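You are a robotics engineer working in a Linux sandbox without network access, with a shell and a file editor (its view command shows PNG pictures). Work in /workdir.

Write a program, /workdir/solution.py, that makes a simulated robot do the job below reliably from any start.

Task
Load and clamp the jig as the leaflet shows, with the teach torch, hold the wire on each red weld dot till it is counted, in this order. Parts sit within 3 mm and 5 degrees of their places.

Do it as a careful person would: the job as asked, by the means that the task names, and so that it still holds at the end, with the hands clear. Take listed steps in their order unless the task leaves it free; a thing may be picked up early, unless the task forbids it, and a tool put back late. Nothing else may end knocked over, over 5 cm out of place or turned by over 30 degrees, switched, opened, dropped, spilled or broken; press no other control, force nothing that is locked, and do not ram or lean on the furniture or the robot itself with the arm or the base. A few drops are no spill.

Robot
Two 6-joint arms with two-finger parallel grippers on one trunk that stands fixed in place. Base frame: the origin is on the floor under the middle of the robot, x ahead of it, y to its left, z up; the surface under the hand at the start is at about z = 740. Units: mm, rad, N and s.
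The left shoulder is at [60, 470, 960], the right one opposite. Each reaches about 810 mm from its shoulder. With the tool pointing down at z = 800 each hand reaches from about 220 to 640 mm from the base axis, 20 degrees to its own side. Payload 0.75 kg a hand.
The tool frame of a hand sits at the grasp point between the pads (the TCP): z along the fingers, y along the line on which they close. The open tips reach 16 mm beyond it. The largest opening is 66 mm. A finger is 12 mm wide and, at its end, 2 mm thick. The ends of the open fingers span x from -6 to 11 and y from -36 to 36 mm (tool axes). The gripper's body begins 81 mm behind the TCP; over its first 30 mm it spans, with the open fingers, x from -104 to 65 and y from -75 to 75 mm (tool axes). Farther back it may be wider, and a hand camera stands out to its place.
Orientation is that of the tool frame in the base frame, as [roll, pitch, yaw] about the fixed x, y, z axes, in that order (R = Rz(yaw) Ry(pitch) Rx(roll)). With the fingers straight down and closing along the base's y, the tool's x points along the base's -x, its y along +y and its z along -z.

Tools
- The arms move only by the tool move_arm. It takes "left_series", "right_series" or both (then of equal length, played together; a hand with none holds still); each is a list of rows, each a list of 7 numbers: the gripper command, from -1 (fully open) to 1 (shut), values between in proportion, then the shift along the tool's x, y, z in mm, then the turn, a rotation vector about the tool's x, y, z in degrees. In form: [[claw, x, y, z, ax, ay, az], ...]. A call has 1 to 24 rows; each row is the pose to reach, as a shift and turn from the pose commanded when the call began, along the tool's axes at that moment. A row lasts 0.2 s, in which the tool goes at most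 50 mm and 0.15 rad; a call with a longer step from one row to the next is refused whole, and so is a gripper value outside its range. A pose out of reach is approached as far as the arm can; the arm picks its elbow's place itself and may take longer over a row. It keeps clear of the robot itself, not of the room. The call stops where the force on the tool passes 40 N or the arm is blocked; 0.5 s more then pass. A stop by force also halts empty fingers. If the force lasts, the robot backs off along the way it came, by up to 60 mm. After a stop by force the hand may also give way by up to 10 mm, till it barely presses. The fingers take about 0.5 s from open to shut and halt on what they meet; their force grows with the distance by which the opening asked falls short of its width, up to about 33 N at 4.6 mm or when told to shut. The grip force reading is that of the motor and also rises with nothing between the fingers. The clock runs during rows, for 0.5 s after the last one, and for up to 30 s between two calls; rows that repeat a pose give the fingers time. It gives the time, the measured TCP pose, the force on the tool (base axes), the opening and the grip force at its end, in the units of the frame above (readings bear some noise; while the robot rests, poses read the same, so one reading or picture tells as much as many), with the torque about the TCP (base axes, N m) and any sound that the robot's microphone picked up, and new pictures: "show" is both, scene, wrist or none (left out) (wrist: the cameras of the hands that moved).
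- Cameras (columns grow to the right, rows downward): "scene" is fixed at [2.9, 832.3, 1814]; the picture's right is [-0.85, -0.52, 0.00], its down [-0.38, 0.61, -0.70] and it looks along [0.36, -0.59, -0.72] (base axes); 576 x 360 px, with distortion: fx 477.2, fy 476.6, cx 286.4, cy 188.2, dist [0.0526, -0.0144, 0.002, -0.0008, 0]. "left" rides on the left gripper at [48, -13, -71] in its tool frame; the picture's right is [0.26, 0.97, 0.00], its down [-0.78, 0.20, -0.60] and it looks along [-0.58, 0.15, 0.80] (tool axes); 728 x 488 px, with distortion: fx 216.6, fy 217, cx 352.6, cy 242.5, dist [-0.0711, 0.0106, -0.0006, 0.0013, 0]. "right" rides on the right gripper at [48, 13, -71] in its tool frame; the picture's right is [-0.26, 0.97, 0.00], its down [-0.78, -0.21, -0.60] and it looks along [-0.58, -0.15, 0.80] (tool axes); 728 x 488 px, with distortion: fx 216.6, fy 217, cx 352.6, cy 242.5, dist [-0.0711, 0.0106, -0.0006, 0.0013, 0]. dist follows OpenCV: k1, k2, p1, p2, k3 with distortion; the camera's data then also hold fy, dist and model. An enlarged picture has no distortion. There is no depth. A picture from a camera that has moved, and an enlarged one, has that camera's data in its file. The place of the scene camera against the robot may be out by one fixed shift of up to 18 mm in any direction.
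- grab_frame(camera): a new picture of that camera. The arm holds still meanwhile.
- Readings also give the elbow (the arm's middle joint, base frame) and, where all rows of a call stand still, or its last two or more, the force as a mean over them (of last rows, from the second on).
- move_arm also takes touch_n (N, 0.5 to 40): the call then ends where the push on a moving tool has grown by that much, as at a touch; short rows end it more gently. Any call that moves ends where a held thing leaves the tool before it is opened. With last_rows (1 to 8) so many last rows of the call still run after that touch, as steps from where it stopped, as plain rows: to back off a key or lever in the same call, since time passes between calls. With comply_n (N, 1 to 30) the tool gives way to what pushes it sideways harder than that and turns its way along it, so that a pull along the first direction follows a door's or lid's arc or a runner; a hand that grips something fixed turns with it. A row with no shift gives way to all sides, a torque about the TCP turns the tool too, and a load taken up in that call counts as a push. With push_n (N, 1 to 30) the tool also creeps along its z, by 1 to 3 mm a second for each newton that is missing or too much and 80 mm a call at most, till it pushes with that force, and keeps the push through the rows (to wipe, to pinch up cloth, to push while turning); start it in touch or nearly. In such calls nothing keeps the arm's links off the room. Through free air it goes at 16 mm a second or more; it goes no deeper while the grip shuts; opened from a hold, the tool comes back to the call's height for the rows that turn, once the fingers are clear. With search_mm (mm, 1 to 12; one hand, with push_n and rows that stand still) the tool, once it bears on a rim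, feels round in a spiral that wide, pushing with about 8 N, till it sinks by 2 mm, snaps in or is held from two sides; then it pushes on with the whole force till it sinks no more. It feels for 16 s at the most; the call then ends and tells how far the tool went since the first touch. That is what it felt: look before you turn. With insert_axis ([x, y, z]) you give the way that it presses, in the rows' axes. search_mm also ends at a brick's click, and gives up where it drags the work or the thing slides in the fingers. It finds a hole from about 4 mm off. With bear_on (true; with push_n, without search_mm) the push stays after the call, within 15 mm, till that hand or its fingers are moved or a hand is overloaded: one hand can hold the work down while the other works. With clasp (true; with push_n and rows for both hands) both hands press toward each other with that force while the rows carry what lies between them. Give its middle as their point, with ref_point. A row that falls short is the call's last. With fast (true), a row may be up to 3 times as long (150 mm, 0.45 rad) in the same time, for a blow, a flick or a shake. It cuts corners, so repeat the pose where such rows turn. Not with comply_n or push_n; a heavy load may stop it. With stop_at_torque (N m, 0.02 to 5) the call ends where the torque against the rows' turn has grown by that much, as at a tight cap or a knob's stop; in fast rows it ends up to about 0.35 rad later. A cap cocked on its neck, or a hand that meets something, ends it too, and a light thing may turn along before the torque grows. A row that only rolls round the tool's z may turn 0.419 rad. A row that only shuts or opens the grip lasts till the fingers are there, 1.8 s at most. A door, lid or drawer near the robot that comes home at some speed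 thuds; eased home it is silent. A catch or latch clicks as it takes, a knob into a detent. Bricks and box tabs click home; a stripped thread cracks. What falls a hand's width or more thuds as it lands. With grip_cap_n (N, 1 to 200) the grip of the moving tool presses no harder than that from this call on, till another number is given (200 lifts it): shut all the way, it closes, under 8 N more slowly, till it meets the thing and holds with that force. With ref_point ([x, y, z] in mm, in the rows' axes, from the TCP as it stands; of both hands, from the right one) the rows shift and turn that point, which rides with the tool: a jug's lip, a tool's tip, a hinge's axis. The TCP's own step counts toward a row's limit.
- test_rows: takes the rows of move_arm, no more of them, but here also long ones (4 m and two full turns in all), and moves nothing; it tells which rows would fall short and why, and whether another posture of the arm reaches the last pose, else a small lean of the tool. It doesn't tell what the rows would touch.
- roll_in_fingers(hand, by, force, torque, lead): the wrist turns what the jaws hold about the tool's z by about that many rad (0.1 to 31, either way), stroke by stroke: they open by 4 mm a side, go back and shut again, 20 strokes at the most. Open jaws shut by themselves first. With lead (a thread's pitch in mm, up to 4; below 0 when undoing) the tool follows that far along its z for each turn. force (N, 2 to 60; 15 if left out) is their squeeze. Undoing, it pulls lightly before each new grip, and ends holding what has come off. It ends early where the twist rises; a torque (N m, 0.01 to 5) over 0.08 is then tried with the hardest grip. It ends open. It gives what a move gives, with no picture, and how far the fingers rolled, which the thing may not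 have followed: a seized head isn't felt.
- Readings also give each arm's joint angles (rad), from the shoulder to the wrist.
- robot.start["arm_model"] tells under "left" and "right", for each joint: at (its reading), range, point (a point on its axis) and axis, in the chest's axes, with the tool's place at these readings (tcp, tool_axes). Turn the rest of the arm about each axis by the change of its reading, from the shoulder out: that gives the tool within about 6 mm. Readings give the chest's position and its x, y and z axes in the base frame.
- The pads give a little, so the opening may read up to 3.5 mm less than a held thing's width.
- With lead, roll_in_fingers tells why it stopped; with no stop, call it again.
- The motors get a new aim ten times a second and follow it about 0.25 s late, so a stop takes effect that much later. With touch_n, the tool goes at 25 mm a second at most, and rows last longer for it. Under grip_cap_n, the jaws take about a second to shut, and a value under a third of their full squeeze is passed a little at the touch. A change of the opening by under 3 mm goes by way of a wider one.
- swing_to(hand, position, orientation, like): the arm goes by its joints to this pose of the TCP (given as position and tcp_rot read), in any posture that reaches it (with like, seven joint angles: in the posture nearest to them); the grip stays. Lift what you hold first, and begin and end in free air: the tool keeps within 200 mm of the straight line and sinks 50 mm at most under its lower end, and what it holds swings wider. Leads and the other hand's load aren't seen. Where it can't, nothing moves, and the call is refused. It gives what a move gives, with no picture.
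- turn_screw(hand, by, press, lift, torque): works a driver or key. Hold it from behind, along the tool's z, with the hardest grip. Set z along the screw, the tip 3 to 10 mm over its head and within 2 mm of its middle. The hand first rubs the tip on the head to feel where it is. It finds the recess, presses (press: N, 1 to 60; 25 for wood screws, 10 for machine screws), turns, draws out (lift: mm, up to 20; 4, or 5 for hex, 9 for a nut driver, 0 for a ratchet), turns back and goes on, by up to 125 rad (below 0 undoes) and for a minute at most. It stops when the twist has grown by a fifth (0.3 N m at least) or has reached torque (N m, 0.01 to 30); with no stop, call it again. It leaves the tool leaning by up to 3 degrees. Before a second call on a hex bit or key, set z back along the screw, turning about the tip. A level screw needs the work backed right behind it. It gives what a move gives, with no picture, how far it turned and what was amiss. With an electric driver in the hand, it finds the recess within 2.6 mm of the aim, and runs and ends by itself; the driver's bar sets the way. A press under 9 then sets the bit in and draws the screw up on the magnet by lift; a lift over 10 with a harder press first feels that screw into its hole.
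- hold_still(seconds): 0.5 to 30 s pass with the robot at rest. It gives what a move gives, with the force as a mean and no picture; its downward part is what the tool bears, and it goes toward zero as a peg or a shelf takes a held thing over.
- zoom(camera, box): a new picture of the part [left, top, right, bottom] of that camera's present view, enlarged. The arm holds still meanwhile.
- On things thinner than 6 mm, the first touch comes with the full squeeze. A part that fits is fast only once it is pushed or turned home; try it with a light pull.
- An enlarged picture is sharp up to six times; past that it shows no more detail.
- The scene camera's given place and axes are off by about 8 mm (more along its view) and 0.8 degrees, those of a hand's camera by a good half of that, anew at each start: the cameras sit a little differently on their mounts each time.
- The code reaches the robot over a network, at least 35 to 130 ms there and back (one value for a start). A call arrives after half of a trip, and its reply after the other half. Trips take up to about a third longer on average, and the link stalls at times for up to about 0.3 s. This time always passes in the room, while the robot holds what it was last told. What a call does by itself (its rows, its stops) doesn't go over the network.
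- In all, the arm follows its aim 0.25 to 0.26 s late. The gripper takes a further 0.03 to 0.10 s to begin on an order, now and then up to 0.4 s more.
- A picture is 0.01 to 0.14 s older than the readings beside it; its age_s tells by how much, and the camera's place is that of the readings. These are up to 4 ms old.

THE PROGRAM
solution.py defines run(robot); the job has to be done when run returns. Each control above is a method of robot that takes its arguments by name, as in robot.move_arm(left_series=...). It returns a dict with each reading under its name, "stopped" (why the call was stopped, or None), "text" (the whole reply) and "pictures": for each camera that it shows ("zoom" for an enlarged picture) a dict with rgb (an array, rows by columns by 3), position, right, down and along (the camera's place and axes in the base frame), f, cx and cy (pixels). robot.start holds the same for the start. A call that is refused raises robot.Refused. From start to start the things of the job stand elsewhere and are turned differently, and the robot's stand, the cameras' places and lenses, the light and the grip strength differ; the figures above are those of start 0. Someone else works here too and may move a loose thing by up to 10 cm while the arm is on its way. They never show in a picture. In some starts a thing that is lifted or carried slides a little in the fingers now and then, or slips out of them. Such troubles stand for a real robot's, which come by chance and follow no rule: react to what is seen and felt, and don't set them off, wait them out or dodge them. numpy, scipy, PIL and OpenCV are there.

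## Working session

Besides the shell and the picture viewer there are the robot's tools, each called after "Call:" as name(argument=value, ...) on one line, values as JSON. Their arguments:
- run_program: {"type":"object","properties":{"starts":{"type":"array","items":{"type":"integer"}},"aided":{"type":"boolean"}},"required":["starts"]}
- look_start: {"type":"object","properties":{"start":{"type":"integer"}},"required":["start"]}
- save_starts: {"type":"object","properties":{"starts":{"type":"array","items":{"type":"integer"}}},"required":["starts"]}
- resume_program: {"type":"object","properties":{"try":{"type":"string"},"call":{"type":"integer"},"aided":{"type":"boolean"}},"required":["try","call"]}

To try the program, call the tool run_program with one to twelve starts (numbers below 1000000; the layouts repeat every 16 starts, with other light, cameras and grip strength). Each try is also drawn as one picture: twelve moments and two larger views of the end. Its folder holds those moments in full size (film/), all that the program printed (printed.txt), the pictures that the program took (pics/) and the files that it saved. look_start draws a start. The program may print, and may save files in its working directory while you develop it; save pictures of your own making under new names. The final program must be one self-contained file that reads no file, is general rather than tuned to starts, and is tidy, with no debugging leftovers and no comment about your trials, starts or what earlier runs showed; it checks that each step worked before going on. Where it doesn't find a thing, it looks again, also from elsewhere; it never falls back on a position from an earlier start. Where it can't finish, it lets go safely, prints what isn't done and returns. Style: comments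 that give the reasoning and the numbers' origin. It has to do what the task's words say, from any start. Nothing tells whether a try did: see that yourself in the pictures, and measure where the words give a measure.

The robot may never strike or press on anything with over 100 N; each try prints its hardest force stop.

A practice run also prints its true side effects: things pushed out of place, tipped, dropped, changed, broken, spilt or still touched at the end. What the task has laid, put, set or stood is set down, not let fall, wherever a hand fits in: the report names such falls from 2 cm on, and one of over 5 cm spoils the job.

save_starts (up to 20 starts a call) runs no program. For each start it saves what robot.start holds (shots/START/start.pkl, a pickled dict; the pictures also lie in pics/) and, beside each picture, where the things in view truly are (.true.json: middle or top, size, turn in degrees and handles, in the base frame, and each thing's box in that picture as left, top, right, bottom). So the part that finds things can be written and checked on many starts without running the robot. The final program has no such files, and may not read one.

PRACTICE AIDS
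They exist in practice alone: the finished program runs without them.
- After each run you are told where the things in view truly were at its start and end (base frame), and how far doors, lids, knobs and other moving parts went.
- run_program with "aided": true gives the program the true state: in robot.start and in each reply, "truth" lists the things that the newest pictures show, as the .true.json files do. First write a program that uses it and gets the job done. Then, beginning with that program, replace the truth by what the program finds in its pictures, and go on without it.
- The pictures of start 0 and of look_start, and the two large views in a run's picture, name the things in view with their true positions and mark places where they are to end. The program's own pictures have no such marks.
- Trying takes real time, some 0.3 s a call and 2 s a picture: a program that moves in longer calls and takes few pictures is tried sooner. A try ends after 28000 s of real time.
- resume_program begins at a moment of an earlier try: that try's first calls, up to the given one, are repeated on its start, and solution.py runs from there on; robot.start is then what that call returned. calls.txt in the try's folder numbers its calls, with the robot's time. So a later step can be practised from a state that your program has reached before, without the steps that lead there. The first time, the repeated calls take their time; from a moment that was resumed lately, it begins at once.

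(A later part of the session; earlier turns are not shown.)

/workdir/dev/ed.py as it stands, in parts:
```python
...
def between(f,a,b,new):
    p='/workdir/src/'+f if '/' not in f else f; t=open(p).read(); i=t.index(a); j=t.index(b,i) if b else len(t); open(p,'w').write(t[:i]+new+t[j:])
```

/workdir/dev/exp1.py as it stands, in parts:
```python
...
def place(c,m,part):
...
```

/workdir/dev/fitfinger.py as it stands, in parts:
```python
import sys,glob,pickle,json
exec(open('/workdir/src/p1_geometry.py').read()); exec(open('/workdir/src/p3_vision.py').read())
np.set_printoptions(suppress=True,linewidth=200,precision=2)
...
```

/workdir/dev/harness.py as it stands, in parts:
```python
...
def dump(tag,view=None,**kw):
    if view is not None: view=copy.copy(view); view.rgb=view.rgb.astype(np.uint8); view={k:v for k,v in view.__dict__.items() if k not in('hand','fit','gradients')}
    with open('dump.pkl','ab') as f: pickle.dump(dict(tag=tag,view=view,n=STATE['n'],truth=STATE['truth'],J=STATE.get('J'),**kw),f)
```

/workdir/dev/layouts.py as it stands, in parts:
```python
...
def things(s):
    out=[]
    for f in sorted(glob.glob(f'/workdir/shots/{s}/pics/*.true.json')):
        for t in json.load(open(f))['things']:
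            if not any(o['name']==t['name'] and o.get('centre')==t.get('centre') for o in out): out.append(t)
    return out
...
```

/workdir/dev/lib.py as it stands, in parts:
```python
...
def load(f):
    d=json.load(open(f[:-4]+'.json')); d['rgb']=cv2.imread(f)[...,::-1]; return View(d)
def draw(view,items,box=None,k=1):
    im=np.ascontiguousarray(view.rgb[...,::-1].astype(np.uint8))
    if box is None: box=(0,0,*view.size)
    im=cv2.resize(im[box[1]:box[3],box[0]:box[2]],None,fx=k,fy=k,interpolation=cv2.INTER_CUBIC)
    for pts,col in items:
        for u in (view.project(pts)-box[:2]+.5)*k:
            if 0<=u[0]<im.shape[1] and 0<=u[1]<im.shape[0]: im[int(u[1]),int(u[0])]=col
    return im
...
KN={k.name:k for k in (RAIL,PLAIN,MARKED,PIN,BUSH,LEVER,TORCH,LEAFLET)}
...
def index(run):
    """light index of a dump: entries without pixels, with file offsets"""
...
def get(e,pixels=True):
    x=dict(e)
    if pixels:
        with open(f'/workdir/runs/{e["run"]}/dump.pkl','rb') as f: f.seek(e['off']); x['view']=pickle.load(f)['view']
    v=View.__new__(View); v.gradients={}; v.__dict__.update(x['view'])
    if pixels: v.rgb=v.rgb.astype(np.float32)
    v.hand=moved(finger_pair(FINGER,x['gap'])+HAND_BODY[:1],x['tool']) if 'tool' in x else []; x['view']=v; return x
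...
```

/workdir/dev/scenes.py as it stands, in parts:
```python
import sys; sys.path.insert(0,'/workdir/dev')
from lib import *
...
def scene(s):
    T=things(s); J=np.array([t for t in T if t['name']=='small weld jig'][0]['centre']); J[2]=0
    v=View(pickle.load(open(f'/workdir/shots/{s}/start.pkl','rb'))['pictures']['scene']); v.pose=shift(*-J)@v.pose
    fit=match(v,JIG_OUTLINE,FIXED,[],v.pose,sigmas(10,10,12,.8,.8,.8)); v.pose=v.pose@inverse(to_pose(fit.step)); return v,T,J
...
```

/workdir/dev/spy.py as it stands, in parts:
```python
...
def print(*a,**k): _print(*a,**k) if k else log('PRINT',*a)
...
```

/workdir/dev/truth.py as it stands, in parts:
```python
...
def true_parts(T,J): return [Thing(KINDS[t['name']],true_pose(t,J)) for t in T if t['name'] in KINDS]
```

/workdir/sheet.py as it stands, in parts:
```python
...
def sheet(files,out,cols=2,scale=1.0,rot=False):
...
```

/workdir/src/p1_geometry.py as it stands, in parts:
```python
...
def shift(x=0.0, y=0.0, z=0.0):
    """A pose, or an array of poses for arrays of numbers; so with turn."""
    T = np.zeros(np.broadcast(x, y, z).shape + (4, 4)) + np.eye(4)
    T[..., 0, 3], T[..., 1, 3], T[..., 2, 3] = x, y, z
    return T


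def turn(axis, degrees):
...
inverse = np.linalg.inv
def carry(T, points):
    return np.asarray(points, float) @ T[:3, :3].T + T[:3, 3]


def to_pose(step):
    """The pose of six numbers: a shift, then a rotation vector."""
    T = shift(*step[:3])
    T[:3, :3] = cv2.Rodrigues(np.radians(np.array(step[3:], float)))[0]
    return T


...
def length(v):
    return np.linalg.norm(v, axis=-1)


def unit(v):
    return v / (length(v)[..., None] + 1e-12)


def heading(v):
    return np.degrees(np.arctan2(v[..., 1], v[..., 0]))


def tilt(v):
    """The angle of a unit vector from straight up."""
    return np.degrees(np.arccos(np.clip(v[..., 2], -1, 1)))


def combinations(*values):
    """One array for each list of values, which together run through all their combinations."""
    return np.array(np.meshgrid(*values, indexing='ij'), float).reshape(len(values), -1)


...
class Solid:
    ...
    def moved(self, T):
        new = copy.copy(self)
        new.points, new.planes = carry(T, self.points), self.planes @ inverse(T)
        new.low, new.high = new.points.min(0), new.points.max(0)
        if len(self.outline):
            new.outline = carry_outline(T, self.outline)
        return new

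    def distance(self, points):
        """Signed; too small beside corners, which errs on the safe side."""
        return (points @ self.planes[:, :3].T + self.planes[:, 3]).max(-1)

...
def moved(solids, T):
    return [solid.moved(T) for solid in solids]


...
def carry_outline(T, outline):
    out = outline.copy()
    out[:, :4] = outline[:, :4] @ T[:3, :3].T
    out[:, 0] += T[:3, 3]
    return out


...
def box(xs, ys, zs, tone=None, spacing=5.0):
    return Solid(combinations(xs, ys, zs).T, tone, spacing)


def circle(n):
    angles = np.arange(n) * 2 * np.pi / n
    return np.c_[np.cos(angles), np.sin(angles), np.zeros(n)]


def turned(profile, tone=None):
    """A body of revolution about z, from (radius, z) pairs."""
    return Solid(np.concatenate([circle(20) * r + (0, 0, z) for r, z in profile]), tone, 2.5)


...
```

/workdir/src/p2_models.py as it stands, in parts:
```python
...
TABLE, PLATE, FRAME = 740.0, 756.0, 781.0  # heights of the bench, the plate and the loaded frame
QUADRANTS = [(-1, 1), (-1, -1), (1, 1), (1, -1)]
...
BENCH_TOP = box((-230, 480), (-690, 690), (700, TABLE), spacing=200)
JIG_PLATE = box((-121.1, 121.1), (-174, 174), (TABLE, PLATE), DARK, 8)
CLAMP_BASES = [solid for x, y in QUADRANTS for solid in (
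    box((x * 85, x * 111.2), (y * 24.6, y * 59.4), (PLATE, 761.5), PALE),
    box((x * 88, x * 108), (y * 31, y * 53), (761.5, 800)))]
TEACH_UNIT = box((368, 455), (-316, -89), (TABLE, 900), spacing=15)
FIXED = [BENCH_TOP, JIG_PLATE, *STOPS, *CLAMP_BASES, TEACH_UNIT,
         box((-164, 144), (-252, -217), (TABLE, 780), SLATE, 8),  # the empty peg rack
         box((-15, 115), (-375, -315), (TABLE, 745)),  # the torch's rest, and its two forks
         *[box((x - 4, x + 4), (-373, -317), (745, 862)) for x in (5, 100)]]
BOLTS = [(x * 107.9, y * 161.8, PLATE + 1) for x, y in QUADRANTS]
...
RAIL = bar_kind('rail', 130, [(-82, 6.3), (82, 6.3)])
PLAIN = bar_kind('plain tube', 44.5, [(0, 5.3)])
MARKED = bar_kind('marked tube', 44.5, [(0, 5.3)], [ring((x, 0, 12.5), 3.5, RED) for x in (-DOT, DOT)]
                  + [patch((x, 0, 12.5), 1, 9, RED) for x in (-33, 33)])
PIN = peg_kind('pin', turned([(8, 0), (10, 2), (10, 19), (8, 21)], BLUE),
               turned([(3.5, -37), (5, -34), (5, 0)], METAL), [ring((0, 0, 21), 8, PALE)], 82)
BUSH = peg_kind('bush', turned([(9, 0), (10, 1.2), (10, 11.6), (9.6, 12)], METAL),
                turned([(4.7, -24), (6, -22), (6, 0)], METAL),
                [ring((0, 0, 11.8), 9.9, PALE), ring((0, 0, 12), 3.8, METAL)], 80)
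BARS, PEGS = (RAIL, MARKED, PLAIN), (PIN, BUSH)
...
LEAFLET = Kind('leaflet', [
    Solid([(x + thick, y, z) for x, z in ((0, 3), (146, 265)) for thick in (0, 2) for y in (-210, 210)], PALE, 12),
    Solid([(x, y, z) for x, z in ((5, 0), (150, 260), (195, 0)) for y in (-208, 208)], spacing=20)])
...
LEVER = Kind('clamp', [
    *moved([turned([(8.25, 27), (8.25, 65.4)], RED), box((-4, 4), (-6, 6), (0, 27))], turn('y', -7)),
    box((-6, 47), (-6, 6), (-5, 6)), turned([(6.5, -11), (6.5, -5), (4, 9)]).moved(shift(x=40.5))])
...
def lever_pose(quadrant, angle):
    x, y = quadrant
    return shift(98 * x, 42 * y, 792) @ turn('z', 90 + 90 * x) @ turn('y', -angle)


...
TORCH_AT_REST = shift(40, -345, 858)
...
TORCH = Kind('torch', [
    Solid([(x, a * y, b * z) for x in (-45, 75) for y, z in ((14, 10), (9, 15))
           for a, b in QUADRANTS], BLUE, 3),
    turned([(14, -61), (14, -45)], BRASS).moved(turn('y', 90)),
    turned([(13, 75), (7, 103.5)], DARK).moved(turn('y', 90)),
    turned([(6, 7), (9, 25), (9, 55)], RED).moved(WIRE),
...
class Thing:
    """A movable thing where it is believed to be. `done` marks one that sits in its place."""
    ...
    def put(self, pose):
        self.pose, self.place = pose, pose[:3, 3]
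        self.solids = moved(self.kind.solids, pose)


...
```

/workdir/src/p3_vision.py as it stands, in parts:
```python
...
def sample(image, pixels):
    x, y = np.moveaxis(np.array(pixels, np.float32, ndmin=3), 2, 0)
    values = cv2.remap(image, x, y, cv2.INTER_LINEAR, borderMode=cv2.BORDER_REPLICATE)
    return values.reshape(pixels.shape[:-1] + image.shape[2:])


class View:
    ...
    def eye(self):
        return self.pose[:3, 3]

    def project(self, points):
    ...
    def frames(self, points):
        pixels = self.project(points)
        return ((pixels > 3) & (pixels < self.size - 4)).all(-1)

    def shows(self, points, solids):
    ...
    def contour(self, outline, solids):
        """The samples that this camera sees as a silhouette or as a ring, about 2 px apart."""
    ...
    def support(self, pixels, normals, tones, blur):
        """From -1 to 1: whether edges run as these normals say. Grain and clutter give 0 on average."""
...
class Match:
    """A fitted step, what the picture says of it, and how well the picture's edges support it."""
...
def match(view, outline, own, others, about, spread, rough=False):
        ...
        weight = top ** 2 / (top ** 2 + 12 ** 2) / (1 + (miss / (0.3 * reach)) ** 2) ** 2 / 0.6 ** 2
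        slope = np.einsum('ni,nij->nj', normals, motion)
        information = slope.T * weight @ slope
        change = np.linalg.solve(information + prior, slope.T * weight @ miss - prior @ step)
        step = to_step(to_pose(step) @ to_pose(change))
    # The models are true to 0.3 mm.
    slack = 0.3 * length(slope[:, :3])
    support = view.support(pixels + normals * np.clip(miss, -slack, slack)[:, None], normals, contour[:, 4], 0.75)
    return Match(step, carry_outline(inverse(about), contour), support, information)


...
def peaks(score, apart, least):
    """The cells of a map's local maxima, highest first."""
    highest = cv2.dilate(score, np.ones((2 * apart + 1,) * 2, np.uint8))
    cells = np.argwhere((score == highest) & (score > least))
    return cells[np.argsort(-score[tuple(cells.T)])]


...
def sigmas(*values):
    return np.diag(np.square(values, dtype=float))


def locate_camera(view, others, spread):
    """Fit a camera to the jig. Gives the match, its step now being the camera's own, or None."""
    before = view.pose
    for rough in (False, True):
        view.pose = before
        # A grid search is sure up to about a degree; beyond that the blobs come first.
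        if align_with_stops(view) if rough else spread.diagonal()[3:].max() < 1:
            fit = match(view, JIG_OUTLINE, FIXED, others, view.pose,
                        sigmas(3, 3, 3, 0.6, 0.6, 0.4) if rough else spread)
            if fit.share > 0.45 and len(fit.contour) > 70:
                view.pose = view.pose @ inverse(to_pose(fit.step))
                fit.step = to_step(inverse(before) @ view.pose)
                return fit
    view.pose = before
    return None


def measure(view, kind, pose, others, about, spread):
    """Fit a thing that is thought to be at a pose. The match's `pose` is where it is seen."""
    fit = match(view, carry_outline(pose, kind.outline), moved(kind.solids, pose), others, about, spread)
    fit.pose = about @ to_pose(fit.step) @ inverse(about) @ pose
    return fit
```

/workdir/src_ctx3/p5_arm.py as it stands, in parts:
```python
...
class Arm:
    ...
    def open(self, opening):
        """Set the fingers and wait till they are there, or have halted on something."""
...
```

```bash
cd /workdir && export OMP_NUM_THREADS=1 OPENBLAS_NUM_THREADS=1 && python3 - <<'EOF'
import sys; sys.path.insert(0,'/workdir/dev'); from ed import *
sub('p3_vision.py','if fit.share > 0.45 and','if fit.share > 0.5 and')
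sub('p3_vision.py','def measure(view, kind, pose, others, about, spread):','def measure(view, kind, pose, others, about, spread, rough=False):')
sub('p3_vision.py','moved(kind.solids, pose), others, about, spread)','moved(kind.solids, pose), others, about, spread, rough)')
EOF
cat > src/p4_parts.py <<'EOF'


# ------------------------------------------------------------------ recognising parts

SURE = 0.55  # the share of support that shows a part; a wrong outline gets about a third
# Pale things that are no parts; the last are the plate's bolts and label, and the rack's screws.
DECOYS = [TEACH_UNIT, *CLAMP_BASES, *[turned([(7, 0), (7, 4)]).moved(shift(*bolt)) for bolt in BOLTS],
          box((-118, -88), (62, 150), (PLATE, PLATE + 1), spacing=20),
          *[box((x - 7, x + 7), (-242, -227), (TABLE, TABLE + 7)) for x in (-175, 155)]]


def rested(kind, pose):
    """The nearest pose in which a part rests on the bench or on the plate."""
    rest = max(kind.rests, key=lambda rest: rest[2, :3] @ pose[2, :3])
    level = PLATE if JIG_PLATE.distance(np.r_[pose[:2, 3], TABLE + 8]) < 0 else TABLE
    return shift(*pose[:2, 3], level) @ turn('z', heading((pose @ inverse(rest))[:3, 0])) @ rest


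def levelled(kind, pose):
    """A peg looks the same however it is spun. When it leans, its y is kept level."""
    if kind in PEGS and 10 < tilt(pose[:3, 2]) < 170:
        return shift(*pose[:3, 3]) @ turn('z', heading(pose[:3, 2])) @ turn('y', tilt(pose[:3, 2]))
    return pose


def distance_between(kind, one, other):
    """How far a part's ends are apart in two poses; for a bar, those of its top face."""
    ends = [(0, 0, 0), (0, 0, kind.high[2])] if kind in PEGS else [kind.high * (x, 0, 1) for x in (-1, 1)]
    return min(length(carry(one @ spin, ends) - carry(other, ends)).max() for spin in kind.spins)


def colour_votes(view, kind):
    """From -1 to 1 for each pixel: whether it has the colour of this kind of part's top.

    The wood's red is the measure of the light. A pin's blue passes its red by 0.65 of that or more,
    the rack's by 0.25. Steel seen from above is a grey of 0.9 or more, all else of less than 0.75.
    """
    red, _, blue = np.moveaxis(view.rgb, 2, 0)
    light = np.median(np.r_[red[(blue < 0.8 * red) & (blue > 0.3 * red) & (red > 60)], 160])
    excess = (blue - red) / light - 0.45 if kind is PIN else (1.5 * view.rgb.min(2) - 0.5 * view.rgb.max(2)) / light - 0.75
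    return np.float32(np.clip(excess / 0.12, -1, 1))


def colour_map(view, kind, known):
    """The votes in 2 mm cells at the height of a bar's top, with 0 for all that is hidden or known."""
    votes, covered = colour_votes(view, kind), np.zeros(view.rgb.shape[:2], np.uint8)
    for solid in view.hand + known + DECOYS:
        ahead = solid.points[unit(solid.points - view.eye) @ view.pose[:3, 2] > 0.3]
        if len(ahead):
            cv2.fillConvexPoly(covered, cv2.convexHull(np.int32(view.project(ahead).round())), 1)
    votes[cv2.dilate(covered, np.ones((3, 3))) > 0] = 0
    points = combinations(np.arange(-250, 320, 2), np.arange(-640, 640, 2), [TABLE + 25]).T.reshape(285, 640, 3)
    valid = view.frames(points) & (tilt(unit(view.eye - points)) < 64) & (points[..., 0] > BENCH_TOP.low[0] + 5)
    return sample(votes, view.project(points)) * valid, points


def contrast(votes, inside, *outsides):
    """For each cell, from -1 to 1, how far the votes are for the area inside and against the others."""
    kernel = inside / inside.sum() - np.mean([outside / outside.sum() for outside in outsides], 0)
    return cv2.filter2D(votes, -1, np.float32(kernel / 2), borderType=cv2.BORDER_CONSTANT)


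def peg_suspects(view, kind, known):
    """Points on the sight lines of patches of the size of a peg's head."""
    votes, points = colour_map(view, kind, known)
    radius = np.hypot(*np.mgrid[-24:25:2, -24:25:2])
    scores = contrast(votes, radius < 9, abs(radius - 20) < 4)
    return [points[[i], j] for i, j in peaks(scores, 9, 0.4)[:8]]


def bar_suspects(view, kind, known):
    """The ends of strips of a bar's size: pale inside, and not so beside them or beyond their ends."""
    votes, points = colour_map(view, kind, known)
    half, ways, scores = kind.high[0], circle(90)[:45], []
    x, y = np.mgrid[-half // 2 - 13:half // 2 + 14, -half // 2 - 13:half // 2 + 14] * 2
    for way in ways:
        along, across = abs(x * way[0] + y * way[1]) - half, abs(y * way[0] - x * way[1])
        scores.append(contrast(votes, (along < 0) & (across < 11), (along < 0) & (abs(across - 19) < 4),
                               (abs(along - 14) < 6) & (across < 10)))
    best = np.argmax(scores, 0)
    return [points[i, j] + np.outer((-half, half), ways[best[i, j]])
            for i, j in peaks(np.max(scores, 0), 10, 0.55)[:6]]


def peg_poses(kind, eye, ends):
    """Poses with the head on this sight line: first in every rest, then propped up."""
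    head = kind.solids[0].high * (0, 0, 1)

    def on_line(rest, yaw, level):
        pose = shift(z=level) @ turn('z', yaw) @ rest
        anchor = carry(pose, head / 2) + (head / 2 if kind is BUSH else 0)  # only a bush's top is pale
        return shift(*eye + (ends[0] - eye) * (eye - anchor)[2] / (eye - ends[0])[2] - anchor) @ pose

    upright, lying, inverted = kind.rests
    ways = [(upright, 0), (inverted, 0)] + [(lying, yaw) for yaw in range(0, 360, 24)]
    for levels in ((TABLE, PLATE), (PLATE + 12, FRAME)):
        yield [on_line(*way, level) for way in ways for level in levels]


def bar_poses(kind, eye, ends):
    """Poses with the top's ends on these sight lines: on the bench, then propped up, then also rolled."""
    def on_lines(levels, roll):
        a, b = eye + (ends - eye) * ((eye[2] - 25 - np.array(levels)) / (eye - ends)[:, 2])[:, None]
        top = shift(*(a + b) / 2) @ turn('z', heading(b - a)) @ turn('y', tilt(unit(b - a)) - 90)
        return top @ turn('x', roll) @ shift(z=-12.5)

    yield on_lines((TABLE, TABLE), 0) @ shift(*combinations((-14, 0, 14), (-10, 0, 10)))
    for rolls in ([0], [-25, 25]):
        yield [on_lines(levels, roll) for levels in TABLE + combinations(*[range(0, 61, 15)] * 2).T for roll in rolls]


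def best_fit(view, kind, poses, others):
    """The best match of a part that lies within a centimetre or so of one of these poses."""
    size = np.degrees(1 / np.maximum(length(kind.corners[:, None] * (1 - np.eye(3))).max(0), 25))  # per mm

    def on_level(pose, rough):
        return measure(view, kind, pose, others, shift(*pose[:3, 3]), sigmas(3.5, 3.5, 2, 0.6, 0.6, 2.5 * size[2]), rough)

    ranked = sorted((on_level(pose, True) for pose in poses), key=lambda fit: -fit.evidence)
    best = max((on_level(fit.pose, False) for fit in ranked[:3]), key=lambda fit: fit.evidence)
    # It may lie askew; and which face of a bar is up shows only in the holes and marks.
    for roll in (0, 90, 180, 270) if kind in BARS else [0]:
        pose = best.pose @ turn('x', roll)
        fit = measure(view, kind, pose, others, pose, sigmas(3, 3, 3, *3 * size) / (9 if roll else 1))
        if fit.evidence > best.evidence + 3 + (0 if roll else 0.15 * abs(best.evidence)):
            best = fit
    # One picture tells a part's distance only to a twentieth; its resting on something tells it better.
    best.pose = levelled(kind, best.pose)
    rest, middle = rested(kind, best.pose), kind.solids[0].high * (0, 0, kind in PEGS)
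    sight = carry(best.pose, middle) - view.eye
    stretch = (carry(rest, middle) - view.eye)[2] / sight[2]
    rest = shift(*view.eye + sight * stretch - carry(rest, middle)) @ rest
    if abs(stretch - 1) * length(sight) < 7 and length(rest[2, :3] - best.pose[2, :3]) < np.radians(5 * size[1]):
        best.pose = rest
    return best


def is_whole(view, kind, fit, others):
    """Whether a match is of a whole part, and not of a piece of some other thing."""
    if fit.share < SURE or len(fit.contour) < 20:
        return False
    body = kind.solids[0].moved(fit.pose)
    shown = view.shows(body.points[body.points[:, 2] > body.points[:, 2].mean()], others).mean()
    if kind in PEGS:
        return shown > 0.6
    beyond = carry(inverse(fit.fitted), fit.contour[:, 0])[:, 0] / (kind.high[0] - 0.5)
    ends = [np.mean(fit.support[end]) for end in (beyond > 1, beyond < -1) if end.sum() > 3]
    return shown > 0.65 and len(ends) > (kind is not RAIL) and min(ends) > 0.4


def identify(view, kinds, ends, others, thorough):
    """The part of one of these kinds that a suspect is, or None. Propped-up ones take long to try."""
    found = []
    for poses in (peg_poses if kinds[0] in PEGS else bar_poses)(kinds[0], view.eye, ends):
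        found += [(best_fit(view, kind, poses, others), kind) for kind in kinds]
        # Marks down, a marked tube looks like the plain one: that has the first claim.
        fit, kind = max(found, key=lambda pair: pair[0].evidence + 3 * (pair[1] is PLAIN))
        if fit.share > 0.75 or not thorough:
            break
    identify.fit=fit
    return Thing(kind, fit.pose) if is_whole(view, kind, fit, others) else None


def is_gone(view, part, others):
    """Whether the place of a part's top is in plain view and lacks its colour."""
    body = part.solids[0]
    top = body.points[body.points[:, 2] > body.high[2] - 3]
    top = 0.7 * top + 0.3 * top.mean(0)
    near = length(part.place - view.eye) < 320 and tilt(unit(view.eye - part.place)) < 50
    return near and view.shows(top, others).all() and sample(colour_votes(view, part.kind), view.project(top)).max() < -0.5
EOF
python3 - <<'EOF'
import sys; sys.path.insert(0,'/workdir/dev'); from ed import *
sub('p3_vision.py','return Match(step, carry_outline(inverse(about), contour), support, information)','return Match(step, contour, support, information)')
sub('p3_vision.py','''    fit.pose = about @ to_pose(fit.step) @ inverse(about) @ pose
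''','''    fit.pose, fit.contour = about @ to_pose(fit.step) @ inverse(about) @ pose, carry_outline(inverse(pose), fit.contour)
''')
sub('p4_parts.py','beyond = carry(inverse(fit.fitted), fit.contour[:, 0])[:, 0] / (kind.high[0] - 0.5)','beyond = fit.contour[:, 0, 0] / (kind.high[0] - 0.5)')
EOF
cat > dev/b_sus.py <<'EOF'
import sys; sys.path.insert(0,'/workdir/dev'); from lib import *
import collections
def anchor(t): return carry(t.pose,(0,0,{PIN:10,BUSH:9}.get(t.kind,12.5)))
def score(v,T,known,S,tag,miss):
    for grp in ([RAIL],[PLAIN,MARKED],[PIN],[BUSH]):
        k=grp[0]; sus=(bar_suspects if k in BARS else peg_suspects)(v,k,known); used=set(); P=[t for t in T if t.kind in grp]
        for t in P:
            a=anchor(t); p=v.eye+(a-v.eye)*(765-v.eye[2])/(a-v.eye)[2]; hit=[i for i,e in enumerate(sus) if length(e.mean(0)-p)<(22 if k in BARS else 12)]; used|=set(hit)
            b=t.solids[0].points; vis=v.shows(b[b[:,2]>b[:,2].mean()],FIXED+known+[x for o in T if o is not t for x in o.solids]).mean()>.8 and tilt(unit(v.eye-a))<58
            if vis: S[k.name[:4]+' n']+=1; S[k.name[:4]+' hit']+=bool(hit); miss+=[] if hit else [(tag,k.name[:2],*t.place[:2].round().astype(int).tolist())]
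        S[k.name[:4]+' false']+=len(sus)-len(used); FAL.extend((k.name[:2],tag,sus[i].mean(0)) for i in range(len(sus)) if i not in used); known=known+[x for t in P for x in t.solids]
    S['views']+=1
FAL=[]
if __name__=='__main__':
    S=collections.Counter(); miss=[]; t0=time.time()
    for s in (0,2,6,9,10,13):
        I=[e for e in index(f'010_start{s}') if e['tag']=='look_at' and e['n']<(80 if s==9 else 200)]
        for e in I[:12]:
            d=get(e); known=[x for n,p in d['things'] if KN[n] not in BARS+PEGS for x in Thing(KN[n],p).solids]
            score(d['view'],true_parts(d['truth'],d['J']),known,S,'%d:%d'%(s,e['n']),miss)
    print(dict(S),(time.time()-t0)/S['views']); print(*miss); print([(f[1],*f[2][:2].astype(int).tolist()) for f in FAL if f[0]=='bu'][::4])
EOF
python3 dev/b_sus.py; cat dev/scenes.py dev/layouts.py | head -40
```

```text
{'rail false': 15, 'plai n': 42, 'plai hit': 42, 'plai false': 3, 'pin n': 58, 'pin hit': 54, 'pin false': 159, 'bush n': 112, 'bush hit': 108, 'bush false': 185, 'views': 61, 'rail n': 33, 'rail hit': 33} 0.6412771608008713
('2:69', 'bu', 63, -37) ('6:99', 'pi', 205, -160) ('6:140', 'pi', 205, -160) ('9:10', 'pi', 59, -190) ('9:34', 'pi', 163, 62) ('9:34', 'bu', 204, -84) ('9:38', 'bu', -97, -78) ('10:48', 'bu', 139, -78)
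[('0:9', -106, -158), ('0:14', -218, 62), ('0:16', -218, 252), ('0:36', -164, -198), ('0:44', 144, -240), ('0:44', -126, -420), ('0:174', 106, -158), ('0:189', 106, 160), ('2:9', 104, 160), ('2:15', -106, -158), ('2:17', -104, -158), ('2:41', 144, -242), ('2:50', -216, -134), ('2:57', 102, 154), ('2:64', -218, -588), ('2:69', 100, 158), ('2:81', -108, -156), ('6:10', -224, 168), ('6:17', -106, -160), ('6:39', -214, -100), ('6:42', -212, -36), ('6:65', 144, -212), ('6:83', 108, 156), ('6:99', 104, 158), ('6:118', 62, 46), ('9:10', 104, -156), ('9:15', 106, -160), ('9:17', 106, -158), ('9:34', 106, -164), ('9:38', 140, -98), ('10:8', 106, -158), ('10:12', -106, -160), ('10:16', 106, 158), ('10:40', -218, -470), ('10:48', 152, -82), ('10:48', 108, -162), ('10:65', -76, -420), ('10:84', -210, 110), ('10:98', 104, 162), ('13:14', -106, -160), ('13:45', 106, -164), ('13:59', -212, -178), ('13:66', -108, -162), ('13:71', -22, -398), ('13:79', 100, 158), ('13:87', -154, -204), ('13:105', -108, -156)]
import sys; sys.path.insert(0,'/workdir/dev')
from lib import *
from layouts import things
def scene(s):
    T=things(s); J=np.array([t for t in T if t['name']=='small weld jig'][0]['centre']); J[2]=0
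    v=View(pickle.load(open(f'/workdir/shots/{s}/start.pkl','rb'))['pictures']['scene']); v.pose=shift(*-J)@v.pose
    fit=match(v,JIG_OUTLINE,FIXED,[],v.pose,sigmas(10,10,12,.8,.8,.8)); v.pose=v.pose@inverse(to_pose(fit.step)); return v,T,J
if __name__=='__main__':
    ims=[]
    for s in range(16):
        v,T,J=scene(s); print(s,[(t['name'],np.array(t['centre'])-J,t['yaw'],t['size']) for t in T if t['name'] not in KINDS and 'clamp' not in t['name'] and 'jig' not in t['name'] and 'torch' not in t['name']])
        xs,ys=np.arange(520,-320,-3.),np.arange(760,-700,-3.); im=np.ascontiguousarray(from_above(v,740,xs,ys)[0][...,::-1].astype(np.uint8))
        P=lambda x,y:(int((760-y)/3),int((520-x)/3))
        cv2.line(im,P(225,450),P(245,20),(0,0,255)); cv2.line(im,P(370,-90),P(370,-315),(0,0,255)); cv2.line(im,P(-215,700),P(-215,-700),(0,255,0)); cv2.putText(im,str(s),(3,14),0,.5,(0,255,255)); ims.append(im)
    sheet(ims,'/workdir/v/a.png',4)
import json,glob,numpy as np,cv2
def things(s):
    out=[]
    for f in sorted(glob.glob(f'/workdir/shots/{s}/pics/*.true.json')):
        for t in json.load(open(f))['things']:
            if not any(o['name']==t['name'] and o.get('centre')==t.get('centre') for o in out): out.append(t)
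    return out
if __name__=='__main__':
    ims=[]
    k=0.36
    for s in range(16):
        im=np.full((int(800*k),int(1300*k),3),255,np.uint8)
        P=lambda x,y:(int((650-y)*k),int((950-x)*k))
        T=things(s); J=[t for t in T if t['name']=='small weld jig'][0]['centre']
        for sy in(470,-470):
            cv2.circle(im,P(60,sy),int(595*k),(200,200,255),1); cv2.circle(im,P(60,sy),int(690*k),(200,255,200),1)
        txt=[]
        for t in T:
            if 'size' not in t: continue
            c=np.array(t['centre'][:2]); a=np.radians(t['yaw']); R=np.array([[np.cos(a),-np.sin(a)],[np.sin(a),np.cos(a)]])
            pts=[P(*(c+R@(np.array(t['size'][:2])/2*e))) for e in((1,1),(1,-1),(-1,-1),(-1,1))]
            col={'weld bush':(0,140,0),'locating pin':(255,0,0),'marked cross tube':(0,0,255)}.get(t['name'],(0,0,0))
            if t['name'] in('weld bush','locating pin'): cv2.circle(im,P(*c),4,col if t['tilt']<20 else (255,0,255),-1)
            else: cv2.polylines(im,[np.array(pts)],True,col,1)
        cv2.putText(im,str(s)+' n=%d'%sum(t['name'] in('weld bush','locating pin','marked cross tube','plain cross tube','long frame rail') for t in T),(3,14),0,.5,(0,0,0)); cv2.rectangle(im,(0,0),(im.shape[1]-1,im.shape[0]-1),(128,128,128)); ims.append(im)
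```

```bash
cd /workdir && export OMP_NUM_THREADS=1 OPENBLAS_NUM_THREADS=1 && python3 - <<'EOF'
import sys; sys.path.insert(0,'/workdir/dev'); from ed import *
between('p4_parts.py','    points = combinations(np.arange(-250','def peg_suspects','''    points = combinations(np.arange(-250, 320, 2), np.arange(-640, 640, 2), [TABLE + 25]).T.reshape(285, 640, 3)
    return sample(votes, view.project(points)) * (view.frames(points) & (tilt(unit(view.eye - points)) < 66)), points


def contrast(votes, inside, *outsides):
    """For each cell, from -1 to 1, how far the votes are for the area inside and against the others."""
    kernel = 0.65 * inside / inside.sum() - 0.35 * np.mean([outside / outside.sum() for outside in outsides], 0)
    scores = cv2.filter2D(votes, -1, np.float32(kernel), borderType=cv2.BORDER_CONSTANT)
    scores[:12] = 0  # the floor in front of the bench
    return scores


''')
sub('p4_parts.py','radius < 9, abs(radius - 20) < 4)','radius < 9, abs(radius - 19) < 4)')
sub('p4_parts.py','peaks(scores, 9, 0.4)','peaks(scores, 9, 0.42)')
sub('p4_parts.py','peaks(np.max(scores, 0), 10, 0.55)','peaks(np.max(scores, 0), 10, 0.6)')
EOF
python3 dev/b_sus.py; cat > dev/b_scene.py <<'EOF'
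import sys; sys.path.insert(0,'/workdir/dev'); from b_sus import *
from scenes import scene
S=collections.Counter(); miss=[]
for s in range(16):
    v,T,J=scene(s); L=Thing(LEAFLET,shift(245,205,TABLE)); L.put(measure(v,LEAFLET,L.pose,[],L.pose,sigmas(20,30,2,.3,.5,4)).pose)
    known=L.solids+moved(TORCH.solids,TORCH_AT_REST)+[x for q in QUADRANTS for x in moved(LEVER.solids,lever_pose(q,100))]
    score(v,true_parts(T,J),known,S,s,miss); print(L.place[:2].round(),end=' ')
print(dict(S)); print(*miss)
EOF
python3 dev/b_scene.py
```

```text
{'rail false': 0, 'plai n': 42, 'plai hit': 41, 'plai false': 5, 'pin n': 58, 'pin hit': 53, 'pin false': 10, 'bush n': 112, 'bush hit': 102, 'bush false': 70, 'views': 61, 'rail n': 33, 'rail hit': 33} 0.6657573199663006
('0:14', 'bu', -75, -46) ('0:16', 'bu', -75, -46) ('2:9', 'bu', 166, -89) ('2:41', 'bu', 18, -289) ('2:69', 'bu', 63, -37) ('6:99', 'pi', 205, -160) ('6:140', 'pi', 205, -160) ('9:10', 'pi', 141, -104) ('9:10', 'pi', 59, -190) ('9:28', 'pl', 147, 195) ('9:34', 'pi', 163, 62) ('9:34', 'bu', 204, -84) ('9:38', 'bu', -97, -78) ('10:40', 'bu', 139, -78) ('10:48', 'bu', 139, -78) ('13:71', 'bu', 168, -195)
[('0:14', -44, 180), ('0:14', -82, 178), ('0:16', 4, 182), ('0:44', -28, -528), ('2:15', -222, -130), ('2:50', -226, -130), ('2:64', -120, -212), ('6:17', -222, -204), ('6:39', -212, -166), ('6:140', -216, -66), ('10:12', -222, -196), ('10:40', -220, -410), ('10:40', -220, -364), ('10:48', -210, 10), ('10:65', -222, -498), ('10:84', -208, 196), ('13:59', -210, -178), ('13:71', -164, -210)]
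[221. 275.] [243. 167.] [256. 197.] [232. 260.] [274. 237.] [260. 191.] [226. 172.] [234. 256.] [235. 186.] [226. 225.] [255. 142.] [236. 196.] [233. 208.] [269. 149.] [279. 160.] [244. 152.] {'rail n': 27, 'rail hit': 25, 'rail false': 4, 'plai n': 43, 'plai hit': 36, 'plai false': 0, 'pin n': 34, 'pin hit': 27, 'pin false': 3, 'bush n': 55, 'bush hit': 39, 'bush false': 1, 'views': 16}
(1, 'bu', 0, 40) (2, 'bu', 63, -37) (2, 'bu', 166, -89) (3, 'ra', -2, 260) (3, 'pl', -30, 362) (3, 'pl', 44, 446) (4, 'pl', 84, 388) (4, 'pl', -40, 412) (4, 'pi', 35, -235) (4, 'bu', -144, -98) (5, 'ra', -40, 277) (5, 'bu', -91, 110) (6, 'pi', -177, -189) (6, 'bu', -60, -85) (7, 'pi', 140, 7) (8, 'bu', 89, -284) (8, 'bu', 77, -12) (8, 'bu', -192, -288) (9, 'bu', -97, -78) (9, 'bu', 204, -84) (10, 'bu', 65, 81) (11, 'bu', 84, 18) (12, 'pi', -154, -160) (12, 'pi', -172, -203) (12, 'bu', -88, 77) (14, 'pl', -94, 410) (14, 'pi', -155, -294) (14, 'pi', 186, -101) (15, 'pl', -117, 438) (15, 'pl', 173, 169) (15, 'bu', 55, -419) (15, 'bu', 187, -163)
```

```bash
cd /workdir && export OMP_NUM_THREADS=1 OPENBLAS_NUM_THREADS=1 && sed -i 's/scores\[:12\] = 0  # the floor in front of the bench/scores[:22] = 0  # the pale floor shows beside the front edge of the bench/' src/p4_parts.py && cat > dev/b_id.py <<'EOF'
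import sys; sys.path.insert(0,'/workdir/dev'); from b_sus import *
def bench(runs,out,per=5):
    rng=np.random.default_rng(0); R=[]
    for run,nmax in runs:
        I=[e for e in index(run) if e['tag']=='zoom' and e['n']<nmax]; cnt=collections.Counter(); nf=0
        for j in rng.permutation(len(I)):
            e=I[j]; d=get(e,False); v=d['view']; T=true_parts(d['truth'],d['J']); known=FIXED+[x for n,p in d['things'] if KN[n] not in BARS+PEGS for x in Thing(KN[n],p).solids]; jobs=[]
            for t in T:
                key=(t.kind.name,*t.place.round()); oth=known+[x for o in T if o is not t for x in o.solids]; b=t.solids[0].points
                if (cnt[key]>=per and e['side']!='scene') or distance_between(t.kind,t.pose,rested(t.kind,t.pose))>3 or tilt(unit(v.eye-t.place))>62 or v.shows(b[b[:,2]>b[:,2].mean()],oth).mean()<(.7 if t.kind is RAIL else .9): continue
                if t.kind in BARS and t.place[2]>760: continue
                cnt[key]+=1; a=(carry(t.pose,[t.kind.high*(x,0,1) for x in(-1,1)]) if t.kind in BARS else anchor(t)[None]); a=a+rng.normal(0,2,3)+rng.normal(0,1.5,a.shape)
                jobs.append((t,[PLAIN,MARKED] if t.kind in(PLAIN,MARKED) else [t.kind],a,oth))
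            c=v.on_level([v.size/2],765)
            if nf<25 and all(min(x.distance(c[0]) for x in t.solids)>35 for t in T):
                nf+=1; oth=known+[x for o in T for x in o.solids]; jobs.append((None,[BUSH],c,oth))
                if nf%3==0: jobs+=[(None,[PIN],c,oth),(None,[PLAIN,MARKED],c+np.outer((-44,44),circle(7)[nf%7]),oth)]
            if jobs: v=get(e)['view']
            for t,kinds,a,oth in jobs:
                t0=time.time(); p=identify(v,kinds,a,oth,False); f=identify.fit; k=p.kind if p else t.kind if t else kinds[0]
                R.append(dict(run=run,n=e['n'],cls=(t.kind.name[:4]+('L' if t.pose[2,2]<.9 else '') if t else 'F'+kinds[0].name[:4]),ok=bool(p),share=f.share,err=distance_between(k,f.pose,t.pose)+50*(k is not t.kind) if t else 0,t=time.time()-t0,pose=f.pose,kind=k.name,side=e['side'],true=t.pose if t else None))
    pickle.dump(R,open(out,'wb'))
def report(R):
    for c in sorted({r['cls'] for r in R}):
        X=[r for r in R if r['cls']==c]; print(c,len(X),'ok',sum(r['ok'] for r in X),'bad',sum(r['ok'] and r['err']>5 for r in X),'share',np.percentile([r['share'] for r in X],[0,10,50,90,100]),'err',np.percentile([r['err'] for r in X],[50,90]),'t %.1f'%np.mean([r['t'] for r in X]))
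def crops(X,cols=6,sz=230):
    ims=[]
    for r in X:
        v=at(r['run'],r['n'])['view']; k=KN[r['kind']]; u=v.project(carry(r['pose'],k.points)); c=((u.min(0)+u.max(0))/2).astype(int); h=int(min(np.ptp(u,axis=0).max()*.7+10,v.size[1]/2-1)); c=np.clip(c,h,v.size-h)
        pts=v.contour(carry_outline(r['pose'],k.outline),moved(k.solids,r['pose']))[:,0]; im=draw(v,[(pts,(255,0,255))] if len(pts) else [],(*(c-h),*(c+h)),sz/2/h); im=cv2.resize(im,(sz,sz))
        cv2.putText(im,'%s:%d %s %.2f %.0f %d'%(r['run'][9:],r['n'],r['cls'],r['share'],r['err'],r['ok']),(2,12),0,.42,(0,255,255)); ims.append(im)
    sheet(ims,'/workdir/v/a.png',cols,1)
if __name__=='__main__':
    if sys.argv[1]=='a': bench([('010_start0',330),('010_start2',470),('010_start9',80)],'/tmp/ida.pkl')
    if sys.argv[1]=='b': bench([('010_start6',200),('010_start10',250),('010_start13',700)],'/tmp/idb.pkl')
    if sys.argv[1]=='r':
        R=sum([pickle.load(open(f'/tmp/id{x}.pkl','rb')) for x in 'ab'],[]); report(R); crops([r for r in R if (r['ok'] if r['cls'][0]=='F' else not r['ok'] or r['err']>5)][int(sys.argv[2])::int(sys.argv[3])][:24])
EOF
(python3 dev/b_id.py a & python3 dev/b_id.py b; wait) 2>&1 | tail -5; python3 dev/b_id.py r 0 2
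```

```text
Fbush 114 ok 5 bad 0 share [0.   0.08 0.26 0.62 0.87] err [0. 0.] t 0.3
Fpin 36 ok 1 bad 0 share [-0.    0.    0.2   0.57  0.87] err [0. 0.] t 0.3
Fplai 36 ok 0 bad 0 share [0.   0.03 0.06 0.36 0.74] err [0. 0.] t 0.4
bush 100 ok 98 bad 36 share [0.43 0.68 0.85 0.91 0.96] err [ 3.03 18.18] t 0.3
bushL 15 ok 9 bad 0 share [0.24 0.3  0.6  0.7  0.79] err [ 3.48 16.24] t 0.3
mark 24 ok 23 bad 1 share [0.72 0.81 0.94 0.96 0.97] err [1.87 3.27] t 0.5
pin 56 ok 55 bad 17 share [0.51 0.81 0.88 0.92 0.95] err [ 2.13 25.84] t 0.3
plai 11 ok 11 bad 0 share [0.84 0.9  0.93 0.94 0.95] err [1.39 3.07] t 0.5
rail 30 ok 30 bad 12 share [0.77 0.87 0.93 0.96 0.97] err [ 4.27 12.68] t 0.3
```

View /workdir/v/a.png

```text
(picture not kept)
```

```bash
cd /workdir && export OMP_NUM_THREADS=1 OPENBLAS_NUM_THREADS=1 && python3 - <<'EOF'
import sys; sys.path.insert(0,'/workdir/dev'); from ed import *
sub('p4_parts.py','''    for levels in ((TABLE, PLATE), (PLATE + 12, FRAME)):
        yield [on_line(*way, level) for way in ways for level in levels]
''','''    poses = [on_line(*way, level) for way in ways for level in (TABLE, PLATE, PLATE + 12, FRAME)]
    yield [pose for pose in poses if abs(rested(kind, pose) - pose).max() < 1] or poses[:2]
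    yield poses
''')
between('p4_parts.py','''    # One picture tells a part's distance''','def is_whole','''    best.pose = levelled(kind, best.pose)
    return best


def settled(view, kind, pose):
    """A picture tells a part's distance only to a twentieth; its resting on something tells it better."""
    rest, middle = rested(kind, pose), kind.solids[0].high * (0, 0, kind in PEGS)
    sight = carry(pose, middle) - view.eye
    stretch = (carry(rest, middle) - view.eye)[2] / sight[2] - 1
    rest = shift(*carry(pose, middle) + sight * stretch - carry(rest, middle)) @ rest
    likely = abs(stretch) < 0.025 + 4 / length(sight) and distance_between(kind, shift(*sight * stretch) @ pose, rest) < 4
    return rest if likely else pose


''')
sub('p4_parts.py','return Thing(kind, fit.pose) if is_whole','return Thing(kind, settled(view, kind, fit.pose)) if is_whole')
sub('dev/b_id.py',"R.append(dict(","f.pose=settled(v,k,f.pose); R.append(dict(")
sub('dev/b_id.py',"T=true_parts(d['truth'],d['J']);","T=true_parts(things(int(run.split('start')[1])%16) if run in ('010_start0','010_start2','010_start6') else d['truth'],d['J']);")
sub('dev/b_id.py',"def bench(","from layouts import things\ndef bench(")
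EOF
(python3 dev/b_id.py a & python3 dev/b_id.py b; wait) 2>&1 | tail -5; python3 dev/b_id.py r 0 1
```

```text
Fbush 114 ok 4 bad 0 share [-0.03  0.    0.25  0.61  0.87] err [0. 0.] t 0.2
Fpin 36 ok 1 bad 0 share [0.   0.   0.15 0.5  0.86] err [0. 0.] t 0.2
Fplai 36 ok 0 bad 0 share [0.   0.03 0.06 0.36 0.74] err [0. 0.] t 0.4
bush 100 ok 98 bad 20 share [0.44 0.68 0.84 0.91 0.96] err [ 2.16 14.89] t 0.2
bushL 15 ok 9 bad 0 share [0.24 0.33 0.6  0.72 0.79] err [ 3.48 14.65] t 0.2
mark 24 ok 23 bad 1 share [0.72 0.81 0.94 0.96 0.97] err [1.87 3.27] t 0.4
pin 56 ok 55 bad 14 share [0.48 0.81 0.88 0.92 0.95] err [ 1.94 10.51] t 0.2
plai 11 ok 11 bad 0 share [0.84 0.9  0.93 0.94 0.95] err [1.39 3.07] t 0.4
rail 30 ok 30 bad 8 share [0.77 0.87 0.93 0.96 0.97] err [ 2.08 10.95] t 0.3
```

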